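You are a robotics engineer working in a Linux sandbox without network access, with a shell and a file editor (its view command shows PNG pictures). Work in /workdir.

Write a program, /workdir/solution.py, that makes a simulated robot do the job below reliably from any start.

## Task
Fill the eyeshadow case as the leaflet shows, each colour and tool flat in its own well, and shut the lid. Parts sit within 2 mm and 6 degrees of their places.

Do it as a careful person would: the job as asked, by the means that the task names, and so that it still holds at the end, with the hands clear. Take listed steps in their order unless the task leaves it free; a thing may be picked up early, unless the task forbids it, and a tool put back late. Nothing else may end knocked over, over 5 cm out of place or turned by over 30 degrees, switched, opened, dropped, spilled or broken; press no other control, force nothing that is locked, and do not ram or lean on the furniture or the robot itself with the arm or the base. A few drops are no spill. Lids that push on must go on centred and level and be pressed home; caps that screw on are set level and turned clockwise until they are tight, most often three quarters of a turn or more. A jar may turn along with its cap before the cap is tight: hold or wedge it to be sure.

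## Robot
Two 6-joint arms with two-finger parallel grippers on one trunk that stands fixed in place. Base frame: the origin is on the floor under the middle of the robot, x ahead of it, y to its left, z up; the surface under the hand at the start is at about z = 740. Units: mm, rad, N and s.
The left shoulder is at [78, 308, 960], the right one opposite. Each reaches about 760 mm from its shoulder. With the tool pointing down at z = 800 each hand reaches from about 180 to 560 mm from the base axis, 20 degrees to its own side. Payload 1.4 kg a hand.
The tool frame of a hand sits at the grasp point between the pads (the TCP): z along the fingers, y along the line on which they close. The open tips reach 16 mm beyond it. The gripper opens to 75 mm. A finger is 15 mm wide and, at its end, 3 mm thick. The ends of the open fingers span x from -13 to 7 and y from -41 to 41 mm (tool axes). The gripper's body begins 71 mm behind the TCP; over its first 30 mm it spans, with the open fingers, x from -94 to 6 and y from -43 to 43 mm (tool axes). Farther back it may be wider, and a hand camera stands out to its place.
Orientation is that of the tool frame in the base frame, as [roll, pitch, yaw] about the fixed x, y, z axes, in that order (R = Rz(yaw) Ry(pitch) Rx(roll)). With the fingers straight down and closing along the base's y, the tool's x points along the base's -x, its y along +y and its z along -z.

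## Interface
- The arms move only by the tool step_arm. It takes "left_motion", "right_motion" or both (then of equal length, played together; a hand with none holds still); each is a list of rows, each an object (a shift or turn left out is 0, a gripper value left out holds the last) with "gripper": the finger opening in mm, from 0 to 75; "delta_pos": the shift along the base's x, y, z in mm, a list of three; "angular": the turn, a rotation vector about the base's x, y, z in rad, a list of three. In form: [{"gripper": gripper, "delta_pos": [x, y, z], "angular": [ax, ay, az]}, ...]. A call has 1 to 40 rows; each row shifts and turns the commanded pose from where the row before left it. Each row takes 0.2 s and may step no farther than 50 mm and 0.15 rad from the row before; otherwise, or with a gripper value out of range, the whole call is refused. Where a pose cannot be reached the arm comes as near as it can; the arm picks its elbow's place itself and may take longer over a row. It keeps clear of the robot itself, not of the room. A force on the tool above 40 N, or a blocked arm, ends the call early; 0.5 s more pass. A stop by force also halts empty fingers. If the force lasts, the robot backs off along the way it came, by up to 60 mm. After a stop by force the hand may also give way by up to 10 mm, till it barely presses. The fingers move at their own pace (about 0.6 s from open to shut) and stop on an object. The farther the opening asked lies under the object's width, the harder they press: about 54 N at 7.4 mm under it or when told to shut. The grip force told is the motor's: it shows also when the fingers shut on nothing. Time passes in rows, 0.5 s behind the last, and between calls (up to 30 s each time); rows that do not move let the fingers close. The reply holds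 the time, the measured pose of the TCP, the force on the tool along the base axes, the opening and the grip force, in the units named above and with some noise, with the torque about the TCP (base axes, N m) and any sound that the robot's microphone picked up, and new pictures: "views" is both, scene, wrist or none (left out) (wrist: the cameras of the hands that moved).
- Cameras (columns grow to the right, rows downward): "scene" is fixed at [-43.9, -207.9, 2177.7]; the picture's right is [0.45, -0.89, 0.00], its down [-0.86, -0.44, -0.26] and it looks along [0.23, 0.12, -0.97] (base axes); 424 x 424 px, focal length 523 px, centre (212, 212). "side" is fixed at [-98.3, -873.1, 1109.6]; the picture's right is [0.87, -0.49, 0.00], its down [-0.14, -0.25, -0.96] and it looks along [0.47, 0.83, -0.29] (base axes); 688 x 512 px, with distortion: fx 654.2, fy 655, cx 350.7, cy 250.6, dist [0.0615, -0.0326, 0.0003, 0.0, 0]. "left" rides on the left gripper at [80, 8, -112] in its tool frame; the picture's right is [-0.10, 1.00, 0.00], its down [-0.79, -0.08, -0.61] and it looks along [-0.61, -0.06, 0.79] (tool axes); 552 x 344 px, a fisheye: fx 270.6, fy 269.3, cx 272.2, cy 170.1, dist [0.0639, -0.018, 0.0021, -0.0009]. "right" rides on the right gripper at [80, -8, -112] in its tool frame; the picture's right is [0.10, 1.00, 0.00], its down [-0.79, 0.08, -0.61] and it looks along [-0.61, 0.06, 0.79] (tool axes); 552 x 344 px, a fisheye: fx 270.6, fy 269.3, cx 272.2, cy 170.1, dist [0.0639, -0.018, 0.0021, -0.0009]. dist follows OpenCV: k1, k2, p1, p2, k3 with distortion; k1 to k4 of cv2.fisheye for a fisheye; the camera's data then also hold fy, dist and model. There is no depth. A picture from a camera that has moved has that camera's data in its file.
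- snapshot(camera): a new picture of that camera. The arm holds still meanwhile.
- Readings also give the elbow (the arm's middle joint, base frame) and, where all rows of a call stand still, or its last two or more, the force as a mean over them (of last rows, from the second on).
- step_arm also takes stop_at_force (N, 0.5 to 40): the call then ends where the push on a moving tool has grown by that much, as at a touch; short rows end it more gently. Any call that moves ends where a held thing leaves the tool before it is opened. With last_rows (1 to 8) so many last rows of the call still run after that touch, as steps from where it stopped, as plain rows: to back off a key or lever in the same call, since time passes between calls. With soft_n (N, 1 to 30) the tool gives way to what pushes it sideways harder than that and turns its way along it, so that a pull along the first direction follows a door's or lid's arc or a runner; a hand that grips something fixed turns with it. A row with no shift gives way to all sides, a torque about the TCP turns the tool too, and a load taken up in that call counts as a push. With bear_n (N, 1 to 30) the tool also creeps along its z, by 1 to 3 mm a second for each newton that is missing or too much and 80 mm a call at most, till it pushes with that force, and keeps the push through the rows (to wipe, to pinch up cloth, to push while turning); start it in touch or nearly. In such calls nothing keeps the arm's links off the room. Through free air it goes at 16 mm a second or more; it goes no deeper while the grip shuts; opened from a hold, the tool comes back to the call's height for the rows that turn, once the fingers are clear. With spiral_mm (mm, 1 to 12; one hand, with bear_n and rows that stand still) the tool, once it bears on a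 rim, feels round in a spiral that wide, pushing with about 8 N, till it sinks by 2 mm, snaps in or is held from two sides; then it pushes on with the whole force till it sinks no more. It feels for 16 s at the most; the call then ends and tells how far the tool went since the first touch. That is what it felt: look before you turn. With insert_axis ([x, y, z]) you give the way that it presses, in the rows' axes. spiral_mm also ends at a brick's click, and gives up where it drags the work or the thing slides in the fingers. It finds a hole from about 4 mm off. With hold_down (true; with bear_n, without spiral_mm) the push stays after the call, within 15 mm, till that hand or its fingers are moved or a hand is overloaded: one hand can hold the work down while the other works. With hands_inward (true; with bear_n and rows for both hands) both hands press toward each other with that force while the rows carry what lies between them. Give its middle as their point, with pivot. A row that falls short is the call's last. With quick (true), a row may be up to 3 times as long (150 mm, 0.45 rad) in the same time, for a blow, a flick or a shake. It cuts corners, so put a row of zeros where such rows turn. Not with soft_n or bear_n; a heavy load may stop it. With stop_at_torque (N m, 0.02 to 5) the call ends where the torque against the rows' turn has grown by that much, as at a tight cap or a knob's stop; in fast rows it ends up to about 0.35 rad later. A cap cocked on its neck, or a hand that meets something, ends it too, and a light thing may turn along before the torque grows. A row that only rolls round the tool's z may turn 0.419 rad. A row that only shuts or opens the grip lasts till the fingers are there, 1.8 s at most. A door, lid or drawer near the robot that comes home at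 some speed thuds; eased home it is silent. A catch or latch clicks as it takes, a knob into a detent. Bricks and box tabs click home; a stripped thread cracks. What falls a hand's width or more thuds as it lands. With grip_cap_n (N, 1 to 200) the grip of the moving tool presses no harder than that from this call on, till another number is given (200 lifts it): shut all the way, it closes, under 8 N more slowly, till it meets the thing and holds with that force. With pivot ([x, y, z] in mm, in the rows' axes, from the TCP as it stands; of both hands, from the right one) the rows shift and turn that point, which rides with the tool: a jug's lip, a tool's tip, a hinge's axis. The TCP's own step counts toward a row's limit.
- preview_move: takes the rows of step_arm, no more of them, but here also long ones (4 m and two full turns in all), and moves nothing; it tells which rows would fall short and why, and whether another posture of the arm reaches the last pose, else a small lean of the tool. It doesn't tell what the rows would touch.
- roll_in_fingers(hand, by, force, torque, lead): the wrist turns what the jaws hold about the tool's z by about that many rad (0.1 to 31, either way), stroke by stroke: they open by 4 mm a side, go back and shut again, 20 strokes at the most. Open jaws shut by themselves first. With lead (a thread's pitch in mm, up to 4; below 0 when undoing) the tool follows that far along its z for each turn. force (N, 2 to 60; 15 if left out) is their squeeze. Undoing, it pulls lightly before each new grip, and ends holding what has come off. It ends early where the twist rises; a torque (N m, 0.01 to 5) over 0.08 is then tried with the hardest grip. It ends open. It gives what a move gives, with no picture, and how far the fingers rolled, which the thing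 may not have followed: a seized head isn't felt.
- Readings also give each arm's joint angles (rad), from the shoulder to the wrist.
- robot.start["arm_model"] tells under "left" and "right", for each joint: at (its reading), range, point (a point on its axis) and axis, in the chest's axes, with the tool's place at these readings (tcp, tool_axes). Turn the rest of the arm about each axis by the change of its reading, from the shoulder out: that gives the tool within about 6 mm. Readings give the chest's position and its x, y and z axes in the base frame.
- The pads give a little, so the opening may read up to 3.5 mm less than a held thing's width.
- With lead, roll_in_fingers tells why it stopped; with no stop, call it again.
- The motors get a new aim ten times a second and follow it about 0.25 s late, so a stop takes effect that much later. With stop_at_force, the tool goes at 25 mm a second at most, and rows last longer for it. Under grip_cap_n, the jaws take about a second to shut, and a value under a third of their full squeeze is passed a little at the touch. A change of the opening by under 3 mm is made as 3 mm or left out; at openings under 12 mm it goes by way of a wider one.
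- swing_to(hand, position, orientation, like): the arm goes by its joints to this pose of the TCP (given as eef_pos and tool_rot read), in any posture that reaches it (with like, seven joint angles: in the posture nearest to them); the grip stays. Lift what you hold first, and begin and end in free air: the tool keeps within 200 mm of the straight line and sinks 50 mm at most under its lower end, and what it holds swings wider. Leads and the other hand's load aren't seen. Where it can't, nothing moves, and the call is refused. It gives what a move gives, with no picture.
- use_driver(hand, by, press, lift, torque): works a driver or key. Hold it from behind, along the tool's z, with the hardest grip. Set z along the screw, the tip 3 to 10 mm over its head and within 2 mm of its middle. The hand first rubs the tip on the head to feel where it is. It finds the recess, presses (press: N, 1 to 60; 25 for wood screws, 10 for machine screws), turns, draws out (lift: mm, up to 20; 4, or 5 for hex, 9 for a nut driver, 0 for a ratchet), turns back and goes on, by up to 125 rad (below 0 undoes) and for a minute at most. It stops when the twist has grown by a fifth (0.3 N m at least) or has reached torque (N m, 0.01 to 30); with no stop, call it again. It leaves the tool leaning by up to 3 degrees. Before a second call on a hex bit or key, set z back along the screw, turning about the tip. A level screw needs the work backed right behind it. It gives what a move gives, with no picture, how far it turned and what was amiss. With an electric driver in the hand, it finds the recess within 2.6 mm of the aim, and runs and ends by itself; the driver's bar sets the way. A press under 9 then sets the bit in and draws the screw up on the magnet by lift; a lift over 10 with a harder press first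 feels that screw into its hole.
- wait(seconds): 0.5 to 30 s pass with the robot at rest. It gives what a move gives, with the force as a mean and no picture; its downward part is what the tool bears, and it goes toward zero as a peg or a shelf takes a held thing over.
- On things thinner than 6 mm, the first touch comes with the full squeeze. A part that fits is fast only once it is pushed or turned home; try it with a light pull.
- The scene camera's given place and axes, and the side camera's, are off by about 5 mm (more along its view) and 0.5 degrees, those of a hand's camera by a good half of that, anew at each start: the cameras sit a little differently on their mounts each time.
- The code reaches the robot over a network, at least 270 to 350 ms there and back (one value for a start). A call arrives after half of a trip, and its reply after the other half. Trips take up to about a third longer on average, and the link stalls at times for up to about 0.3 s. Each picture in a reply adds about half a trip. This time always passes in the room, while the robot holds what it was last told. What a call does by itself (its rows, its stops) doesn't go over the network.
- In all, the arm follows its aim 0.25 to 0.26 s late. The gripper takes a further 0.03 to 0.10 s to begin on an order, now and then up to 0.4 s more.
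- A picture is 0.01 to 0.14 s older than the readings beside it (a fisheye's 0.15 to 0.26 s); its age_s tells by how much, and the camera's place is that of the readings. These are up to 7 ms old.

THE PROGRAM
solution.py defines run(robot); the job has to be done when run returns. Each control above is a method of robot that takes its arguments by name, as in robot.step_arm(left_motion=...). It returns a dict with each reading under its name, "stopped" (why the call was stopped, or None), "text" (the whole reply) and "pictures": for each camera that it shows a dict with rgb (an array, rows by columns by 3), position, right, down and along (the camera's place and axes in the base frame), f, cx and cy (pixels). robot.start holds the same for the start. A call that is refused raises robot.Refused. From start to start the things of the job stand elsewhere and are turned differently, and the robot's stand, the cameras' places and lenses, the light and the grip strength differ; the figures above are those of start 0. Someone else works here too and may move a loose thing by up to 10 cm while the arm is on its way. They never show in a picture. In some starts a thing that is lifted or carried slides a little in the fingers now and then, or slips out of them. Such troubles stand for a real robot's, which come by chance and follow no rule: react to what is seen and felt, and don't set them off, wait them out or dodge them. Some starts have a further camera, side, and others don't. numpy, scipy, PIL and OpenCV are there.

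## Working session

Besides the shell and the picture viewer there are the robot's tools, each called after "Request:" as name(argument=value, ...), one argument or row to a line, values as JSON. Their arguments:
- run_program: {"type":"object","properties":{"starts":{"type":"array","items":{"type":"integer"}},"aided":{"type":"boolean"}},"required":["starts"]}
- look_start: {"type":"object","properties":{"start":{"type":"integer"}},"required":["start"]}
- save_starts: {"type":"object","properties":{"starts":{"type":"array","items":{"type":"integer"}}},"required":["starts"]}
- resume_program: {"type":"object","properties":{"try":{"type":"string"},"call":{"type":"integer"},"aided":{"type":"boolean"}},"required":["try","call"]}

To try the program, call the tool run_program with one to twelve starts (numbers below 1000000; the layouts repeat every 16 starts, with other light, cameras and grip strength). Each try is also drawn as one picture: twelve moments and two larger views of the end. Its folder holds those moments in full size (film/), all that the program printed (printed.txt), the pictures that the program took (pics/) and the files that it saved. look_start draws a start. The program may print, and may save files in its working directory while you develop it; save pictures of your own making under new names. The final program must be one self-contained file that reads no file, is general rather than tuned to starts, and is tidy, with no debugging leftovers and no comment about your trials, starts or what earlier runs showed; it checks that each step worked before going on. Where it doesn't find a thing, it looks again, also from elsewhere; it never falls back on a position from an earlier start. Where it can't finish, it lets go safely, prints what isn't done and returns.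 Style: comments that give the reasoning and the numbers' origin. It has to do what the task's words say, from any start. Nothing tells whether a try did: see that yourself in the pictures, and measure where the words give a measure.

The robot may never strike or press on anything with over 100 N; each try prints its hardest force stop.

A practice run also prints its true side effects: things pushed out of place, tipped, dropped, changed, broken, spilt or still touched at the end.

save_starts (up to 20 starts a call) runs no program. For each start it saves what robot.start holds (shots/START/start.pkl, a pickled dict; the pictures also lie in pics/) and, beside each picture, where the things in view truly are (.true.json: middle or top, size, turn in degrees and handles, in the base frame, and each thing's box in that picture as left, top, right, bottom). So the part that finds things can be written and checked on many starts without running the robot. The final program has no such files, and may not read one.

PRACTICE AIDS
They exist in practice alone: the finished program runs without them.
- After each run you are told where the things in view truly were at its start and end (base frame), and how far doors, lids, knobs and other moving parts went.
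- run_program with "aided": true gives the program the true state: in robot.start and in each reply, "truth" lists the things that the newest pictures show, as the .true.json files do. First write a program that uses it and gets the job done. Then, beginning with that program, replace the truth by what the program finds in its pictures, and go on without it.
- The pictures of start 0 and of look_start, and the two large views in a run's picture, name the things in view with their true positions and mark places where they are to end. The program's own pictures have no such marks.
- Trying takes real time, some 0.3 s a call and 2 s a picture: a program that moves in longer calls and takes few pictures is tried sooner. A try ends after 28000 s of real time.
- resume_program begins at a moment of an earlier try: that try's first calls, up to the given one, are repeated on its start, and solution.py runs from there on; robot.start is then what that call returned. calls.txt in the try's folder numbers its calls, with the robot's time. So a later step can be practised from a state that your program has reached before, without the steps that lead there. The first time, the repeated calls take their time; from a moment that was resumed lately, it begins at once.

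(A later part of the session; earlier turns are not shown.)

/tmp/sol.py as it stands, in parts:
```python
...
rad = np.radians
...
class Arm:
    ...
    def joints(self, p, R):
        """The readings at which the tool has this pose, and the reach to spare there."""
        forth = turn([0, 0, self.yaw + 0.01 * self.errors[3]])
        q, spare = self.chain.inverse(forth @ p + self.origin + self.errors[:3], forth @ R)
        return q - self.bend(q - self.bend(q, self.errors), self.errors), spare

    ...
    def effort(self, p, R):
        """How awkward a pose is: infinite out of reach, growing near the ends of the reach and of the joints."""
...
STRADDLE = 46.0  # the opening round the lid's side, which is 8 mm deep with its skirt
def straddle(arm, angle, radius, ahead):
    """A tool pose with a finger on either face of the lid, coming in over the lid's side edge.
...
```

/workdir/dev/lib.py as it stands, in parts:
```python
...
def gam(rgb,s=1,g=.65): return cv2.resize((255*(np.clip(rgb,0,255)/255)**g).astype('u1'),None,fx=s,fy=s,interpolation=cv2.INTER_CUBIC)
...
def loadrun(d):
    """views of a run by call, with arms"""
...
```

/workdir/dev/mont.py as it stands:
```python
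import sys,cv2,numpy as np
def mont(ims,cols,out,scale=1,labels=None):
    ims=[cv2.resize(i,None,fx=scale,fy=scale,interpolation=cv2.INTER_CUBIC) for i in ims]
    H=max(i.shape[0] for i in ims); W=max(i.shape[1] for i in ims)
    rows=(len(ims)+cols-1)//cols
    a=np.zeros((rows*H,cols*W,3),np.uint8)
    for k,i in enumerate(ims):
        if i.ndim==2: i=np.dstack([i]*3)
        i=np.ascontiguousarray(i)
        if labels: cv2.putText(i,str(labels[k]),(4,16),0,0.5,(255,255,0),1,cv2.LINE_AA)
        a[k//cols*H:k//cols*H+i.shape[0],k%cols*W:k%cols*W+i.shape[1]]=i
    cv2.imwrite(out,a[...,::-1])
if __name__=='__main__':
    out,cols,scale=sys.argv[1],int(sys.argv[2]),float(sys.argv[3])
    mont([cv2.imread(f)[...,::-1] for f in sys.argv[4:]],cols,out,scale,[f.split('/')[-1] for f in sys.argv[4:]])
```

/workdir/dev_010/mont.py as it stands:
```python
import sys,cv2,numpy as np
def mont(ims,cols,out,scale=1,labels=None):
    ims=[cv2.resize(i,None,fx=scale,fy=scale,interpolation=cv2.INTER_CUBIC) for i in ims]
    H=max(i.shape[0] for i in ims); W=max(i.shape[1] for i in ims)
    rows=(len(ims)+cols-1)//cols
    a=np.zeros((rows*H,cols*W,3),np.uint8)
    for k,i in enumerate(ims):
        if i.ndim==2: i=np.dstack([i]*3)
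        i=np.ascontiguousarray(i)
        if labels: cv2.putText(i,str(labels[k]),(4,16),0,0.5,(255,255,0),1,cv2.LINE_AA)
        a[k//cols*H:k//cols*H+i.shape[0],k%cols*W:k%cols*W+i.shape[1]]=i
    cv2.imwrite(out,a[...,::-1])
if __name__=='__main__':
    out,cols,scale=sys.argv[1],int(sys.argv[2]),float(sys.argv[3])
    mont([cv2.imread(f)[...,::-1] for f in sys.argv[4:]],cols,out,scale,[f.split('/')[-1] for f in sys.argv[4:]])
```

```bash
cd /workdir/runs; for s in 0 11; do grep -v "note" 013_start$s/log.txt | tail -n +3 | cut -c1-170; done; grep -v note 013_start9/log.txt | tail -n +3 | cut -d' ' -f3- | cut -c1-170
```

```text
31 90 swept True [6.06 2.28 5.15] [-0. -0.  2.]
33 93 TEXT (heard: click)
38 103 arc 40 [-18.09  42.99  95.4 ] [-4.  5. -1.]
40 107 arc 20 [-41.01  43.47  56.29] [ 1. -0.  1.]
42 110 arc 8 [-46.73  43.43  32.16] [0. 0. 1.]
43 113 press 0 [-48.82  42.42  12.05] (0.48 -0.06 1.16) [  4.12  12.26  10.69 -15.4    1.11  -1.48] ()
44 115 press 5 [-48.24  41.59  10.56] (-2.96 4.93 2.99) [  4.01  17.95  14.65 -21.07   2.23  -1.6 ] ()
45 116 press 10 [-48.23  41.49  10.26] (-2.31 3.94 5.30) [  3.89  25.04  20.48 -33.99   2.22  -1.72] ()
46 118 press 15 [-48.23  41.49  10.16] (-0.62 1.73 6.53) [  3.89  33.08  25.34 -46.88   2.22  -1.72] ()
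47 120 press 20 [-48.34  41.63   9.76] (-0.92 1.53 8.95) [  4.42  41.8   27.66 -57.94   2.27  -1.19] ()
48 122 press 25 [-48.33  41.62   9.56] (1.42 -0.93 10.44) [  4.14  50.15  31.51 -70.14   2.24  -1.47] ()
49 124 press 30 [-48.33  41.59   9.26] (1.30 -0.62 13.06) [  3.85  58.62  34.73 -81.82   2.22  -1.76] ()
50 126 press 35 [-48.42  41.4    9.16] (-1.36 2.78 13.93) [  3.44  67.25  38.46 -94.17   2.19  -2.17] ()
51 128 press 40 [-48.44  41.41   8.86] (0.02 0.41 15.79) [   3.73   76.39   40.39 -105.25    2.21   -1.88] ()
52 129 press 45 [-48.34  41.29   8.66] (-0.46 1.65 17.27) [   3.48   85.08   43.59 -117.13    2.19   -2.13] ()
53 131 press 50 [-48.42  41.3    8.36] (-2.63 4.90 18.38) [   3.32   94.93   44.12 -127.5     2.18   -2.29] ()
54 134 press 60 [-48.42  41.2    7.86] (-2.21 4.15 21.72) [   3.19  114.52   45.77 -148.73    2.17   -2.42] ()
61 147 END cpu 15.47
31 87 swept True [ 29.86 -19.11  18.88] [ 1. -8.  5.]
37 101 TEXT (heard: click)
38 101 arc 40 [-20.33 -44.39  84.62] [ 4.  3. -0.]
40 104 arc 20 [-43.28 -42.56  51.28] [ 2.  1. -0.]
42 107 arc 8 [-47.36 -43.    30.67] [-0. -0.  2.]
43 110 press 0 [-47.78 -41.91  12.81] (-0.46 -0.64 1.41) [ 5.12 17.28  5.37 -6.61  4.54 -0.81] ()
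44 112 press 5 [-47.91 -41.67  11.41] (-0.20 -1.04 3.12) [  4.54  25.36   5.42 -12.7    5.5    0.61] ()
45 114 press 10 [-48.   -41.58  11.21] (0.57 -0.66 5.61) [  4.26  33.03  10.46 -25.42   5.5    0.32] ()
46 116 press 15 [-47.94 -41.53  10.91] (-0.47 -1.07 7.66) [  4.54  40.78  14.96 -37.66   5.5    0.61] ()
47 118 press 20 [-48.11 -41.68  10.21] (-0.33 -0.31 9.14) [  4.28  49.66  15.61 -47.19   5.5    0.35] ()
48 120 press 25 [-48.11 -41.69  10.01] (-0.17 -0.51 11.07) [  4.28  58.12  19.16 -59.21   5.5    0.35] ()
49 122 press 30 [-48.11 -41.69   9.81] (1.92 1.46 12.83) [  4.28  66.85  22.21 -70.98   5.5    0.35] ()
50 124 press 35 [-47.91 -41.48   9.91] (-1.14 -1.12 14.22) [  4.71  74.85  27.87 -84.65   5.47  -1.22] ()
51 126 press 40 [-47.9  -41.47   9.61] (-1.48 -1.44 15.11) [  5.    83.92  29.84 -95.68   5.48  -0.93] ()
52 128 press 45 [-47.91 -41.48   9.42] (-2.16 -2.30 17.28) [   4.71   93.64   31.35 -106.92    5.47   -1.22] ()
53 130 press 50 [-47.81 -41.29   8.92] (-1.53 -1.46 19.00) [   4.25  101.02   35.52 -119.46    5.52    0.32] ()
54 132 press 60 [-48.   -41.02   8.42] (-3.09 -3.18 22.09) [   3.39  119.91   38.07 -141.91    5.54   -0.54] ()
61 146 END cpu 12.99
free lag [ -5.  16.   4. -11.  -7.  -7.] tau [-0.03 -0.38 -0.12  0.18  0.08 -0.02] F [-0.1 -0.2  1.8] tip [ -63.   -199.74   -1.35]
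down8 lag [ -0.  19.   3. -30.  -1.  -1.] tau [ 0.   -1.04 -0.06  0.58 -0.02 -0.03] F [-1.32 -0.03  5.02] tip [ -62.12 -199.76   -8.86]
down14 lag [  0.  36.   7. -51.  -1.  -0.] tau [-0.04 -2.35 -0.49  0.96 -0.1   0.02] F [-2.05  0.02 10.37] tip [ -62.11 -199.77   -8.86]
down20 lag [ -1.  51.  14. -77.  -1.  -1.] tau [-0.04 -3.2  -0.37  1.54 -0.05 -0.06] F [-3.68 -0.19 14.74] tip [ -62.09 -199.77   -8.92]
down30 lag [   0.   77.   24. -117.   -1.   -0.] tau [-0.03 -5.12 -1.38  1.8  -0.11 -0.04] F [-3.44 -0.08 21.67] tip [ -62.06 -199.78   -8.99]
down40 lag [   0.   98.   37. -164.   -1.   -0.] tau [-0.05 -7.1  -2.11  2.4  -0.15 -0.03] F [-3.85 -0.11 29.64] tip [ -62.56 -199.76   -9.56]
j1 1 lag [  19.   98.   39. -166.  -25.    4.] tau [-1.15 -7.21 -2.31  2.3   0.38 -0.12] F [-3.5  -3.85 29.71] tip [ -62.25 -198.96   -9.02]
j1 -1 lag [ -15.   99.   39. -167.   29.    5.] tau [ 1.24 -7.15 -2.6   2.11 -0.49  0.14] F [-2.07  4.28 29.04] tip [ -62.1  -201.45   -8.62]
j1 0 lag [   3.   98.   40. -169.    5.   -2.] tau [-0.09 -7.34 -2.58  2.17  0.1   0.03] F [-2.75 -0.19 29.75] tip [ -62.43 -200.4    -8.8 ]
j5 1 lag [  -0.   96.   44. -171.   86.   -8.] tau [ 0.61 -7.88 -3.46  1.8  -0.81  0.06] F [-0.64  2.35 30.54] tip [ -62.03 -202.66   -8.86]
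j5 -1 lag [   4.   96.   43. -169.  -84.   -1.] tau [-0.54 -7.63 -3.18  1.89  0.7  -0.03] F [-1.3  -2.01 29.96] tip [ -61.61 -197.81   -9.02]
j5 0 lag [   3.   96.   44. -171.    6.   -2.] tau [ 0.07 -7.57 -3.08  1.91  0.01  0.1 ] F [-1.45  0.5  29.77] tip [ -61.7  -199.07   -8.8 ]
j4 1 lag [  5.  93.  48. -99.   6.  -2.] tau [ 0.12 -7.03 -3.25  1.42  0.01  0.12] F [-0.19  0.66 26.62] tip [ -62.51 -199.23   -8.6 ]
j4 -1 lag [   3.   94.   46. -250.    4.   -3.] tau [-0.12 -8.61 -3.23  2.45  0.02  0.07] F [-2.39 -0.15 34.6 ] tip [ -61.2  -199.63   -9.19]
j4 0 lag [   3.  101.   37. -164.    4.   -2.] tau [-0.02 -7.66 -3.2   1.87  0.03  0.03] F [-1.27  0.01 30.1 ] tip [ -61.81 -199.64   -8.82]
j3 1 lag [   3.  101.   60. -154.    5.   -2.] tau [ 0.05 -8.57 -4.48  1.34 -0.03  0.07] F [ 1.52  0.26 31.99] tip [ -66.66 -199.48  -11.25]
j3 -1 lag [   4.   79.   29. -197.    4.   -2.] tau [ 0.04 -5.95 -1.05  2.67  0.    0.02] F [-5.19  0.3  26.13] tip [ -61.   -199.67   -8.74]
j3 0 lag [   0.   93.   45. -175.    2.   -3.] tau [-0.2  -8.1  -4.26  1.28  0.01  0.05] F [ 1.54 -0.58 29.87] tip [ -63.15 -199.86   -9.3 ]
j6 1 lag [   7.   94.   46. -180.   -6.   31.] tau [-0.71 -7.77 -3.63  1.66  0.02 -0.22] F [ 0.05 -2.86 29.82] tip [ -63.29 -196.91   -8.63]
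j6 -1 lag [  -4.   96.   42. -178.   10.  -31.] tau [ 0.72 -7.73 -3.59  1.66 -0.13  0.18] F [ 0.15  2.7  29.72] tip [ -64.3  -203.23   -8.79]
j6 0 lag [  -2.   95.   44. -178.   -2.   29.] tau [ 0.06 -7.6  -3.23  1.97 -0.07 -0.24] F [-0.69 -0.56 30.16] tip [ -64.04 -201.07   -8.82]
free lag [ 3. 16. -0. -6. -5.  8.] tau [-0.29 -0.26  0.21  0.26  0.13 -0.06] F [-1.4 -0.7  1.1] tip [ 150.17 -180.14   -0.77]
down8 lag [ -1.  21.   7. -30.  -3.  -1.] tau [-0.09 -1.34 -0.2   0.37  0.02 -0.02] F [-2.05 -0.29  3.98] tip [ 149.71 -180.11   -5.65]
down14 lag [ -1.  34.  10. -45.  -2.   1.] tau [ 0.13 -2.24 -0.27  0.67 -0.11  0.02] F [-3.66  0.17  6.76] tip [ 149.72 -180.11   -5.85]
down20 lag [ -2.  46.  13. -60.  -3.   0.] tau [-0.11 -3.35 -0.74  0.67 -0.04 -0.01] F [-4.37 -0.4   9.38] tip [ 149.83 -180.11   -6.25]
down30 lag [ -1.  69.  16. -86.  -2.   1.] tau [ 0.02 -4.97 -0.95  1.1  -0.1  -0.  ] F [-7.06 -0.19 14.13] tip [ 149.92 -180.1    -6.55]
down40 lag [   0.   92.   18. -111.   -3.    0.] tau [-0.04 -6.3  -0.48  1.94 -0.1  -0.03] F [-11.92  -0.48  18.94] tip [ 150.11 -180.1    -6.75]
j1 1 lag [  26.   91.   20. -113.  -20.   10.] tau [-1.82 -6.49 -0.48  2.    0.43 -0.16] F [-12.24  -4.36  19.47] tip [ 150.44 -177.89   -6.41]
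j1 -1 lag [ -24.   91.   19. -112.   27.   -3.] tau [ 1.81 -7.08 -1.45  1.45 -0.48  0.14] F [-9.89  3.77 19.86] tip [ 150.29 -182.02   -6.52]
j1 0 lag [   5.   91.   21. -114.   14.   -6.] tau [-0.01 -7.22 -2.39  0.78  0.02  0.09] F [-6.43  0.06 18.9 ] tip [ 150.42 -180.71   -6.29]
j5 1 lag [  -9.   91.   20. -113.   59.   -6.] tau [ 0.66 -6.85 -1.23  1.54 -0.43  0.04] F [-10.25   1.02  19.47] tip [ 150.53 -183.66   -6.27]
j5 -1 lag [   6.   91.   21. -113.  -70.   -1.] tau [-0.9  -6.73 -1.05  1.62  0.53 -0.02] F [-10.72  -1.84  19.29] tip [ 150.47 -176.41   -6.32]
j5 0 lag [   1.   89.   22. -114.    5.    0.] tau [ 0.17 -6.44 -1.02  1.6   0.01  0.02] F [-10.     0.2   18.62] tip [ 150.63 -180.32   -6.77]
j4 1 lag [  1.  89.  25. -41.   4.   0.] tau [-0.02 -6.51 -2.14  0.68  0.02  0.03] F [-5.97 -0.09 16.93] tip [ 149.78 -180.5    -6.67]
j4 -1 lag [   2.   90.   20. -189.    4.    1.] tau [ 0.1  -8.51 -2.09  1.48 -0.04  0.01] F [-10.44   0.    23.36] tip [ 151.25 -180.5    -6.49]
j4 0 lag [   3.   90.   20. -111.    4.   -0.] tau [ 0.14 -7.12 -1.49  1.41  0.01  0.02] F [-9.86  0.17 19.86] tip [ 150.83 -180.56   -6.73]
j3 1 lag [  1. 101.  34. -83.   4.  -0.] tau [ 0.05 -8.8  -3.2   0.56 -0.01 -0.07] F [-7.03 -0.18 22.42] tip [ 149.94 -180.48   -6.89]
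j3 -1 lag [  -0.   82.   -1. -131.    2.   -1.] tau [-0.09 -4.91  0.93  2.63  0.06 -0.01] F [-14.4   -0.49  16.82] tip [ 151.38 -180.33   -6.5 ]
j3 0 lag [   1.   88.   25. -118.    2.   -2.] tau [ 0.06 -7.34 -1.89  1.2  -0.04  0.06] F [-8.69  0.06 19.96] tip [ 150.6  -180.39   -6.81]
j6 1 lag [   2.   87.   27. -113.  -22.   20.] tau [-0.38 -7.33 -2.52  0.71  0.26 -0.1 ] F [-6.16 -0.92 18.98] tip [ 152.54 -179.08   -6.28]
j6 -1 lag [  -4.   87.   27. -110.   12.  -22.] tau [ 0.4  -6.58 -1.69  1.13 -0.25  0.11] F [-7.68  0.69 18.03] tip [ 153.58 -182.43   -6.03]
j6 0 lag [   1.   87.   27. -111.    4.   16.] tau [-0.3  -6.98 -2.07  0.95 -0.07 -0.15] F [-7.11 -1.17 18.63] tip [ 152.53 -178.67   -6.46]
END cpu 15.43
```

```bash
cd /workdir/dev; python3 - <<'EOF'
from lib import *
import glob
ims=[]
for s in (0,11):
    fs=sorted(glob.glob(f'../runs/013_start{s}/pics/*side.png'))[1:] or sorted(glob.glob(f'../runs/013_start{s}/pics/*scene.png'))[2:]
    print([f[-12:] for f in fs])
    for f in [fs[k] for k in (0,1,2,-1)]:
        i=cv2.imread(f); ims.append(cv2.resize(i[100:400,200:600] if 'side' in f else i[90:300,60:340],(400,300)))
cv2.imwrite('../v/lid.png',np.vstack([np.hstack(ims[k:k+4]) for k in (0,4)]))
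S=pickle.load(open('../shots/11/start.pkl','rb'))
r,get,idx=loadrun('013_start11'); a,v=get(idx[-1]); STRADDLE=60.
for f in (150,120,90,70,55,40): print(f,np.degrees(a.joints(*straddle(a,rad(f),120,.4))[0]).round(),round(a.effort(*straddle(a,rad(f),120,.4)),1))
print(np.degrees(a.chain.range).round().T)
cv2.imwrite('../v/a.png',np.hstack([gam(get(c)[1].rgb) for c in idx[-2:]])[...,::-1])
EOF
```

```text
['045_side.png', '047_side.png', '050_side.png', '052_side.png', '055_side.png', '057_side.png', '073_side.png', '081_side.png']
['045_side.png', '047_side.png', '050_side.png', '052_side.png', '055_side.png', '057_side.png', '074_side.png', '081_side.png']
150 [  9.  61.  77. -20.  44.  23.] 4.3
120 [ 13.  44.  92. -12.  48. -11.] 3.7
90 [ 16.  29. 109. -10.  51. -39.] 3.2
70 [ 19.  21. 121. -11.  53. -53.] 3.0
55 [ 21.  18. 128. -13.  55. -63.] 2.8
40 [ 23.  18. 134. -18.  57. -71.] 2.7
[[-148.  -88.    2.  -88.    2. -118.]
 [ 173.  118.  175.   88.  178.  118.]]
```

```bash
cd /workdir; wc dev/p*.py
```

```text
  237  1448 10544 dev/p1_core.py
  208  1592 10641 dev/p2_model.py
  225  1558 12184 dev/p3_arm.py
  288  2135 15734 dev/p4_pans.py
   66   562  3786 dev/p5_room.py
  170  1272  9635 dev/p6_move.py
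  168  1400  8772 dev/p7_plan.py
  210  1338 11083 dev/p8_find.py
  259  1390 11714 dev/p9_job.py
   21    52  1081 dev/prof.py
 1852 12747 95174 total
```

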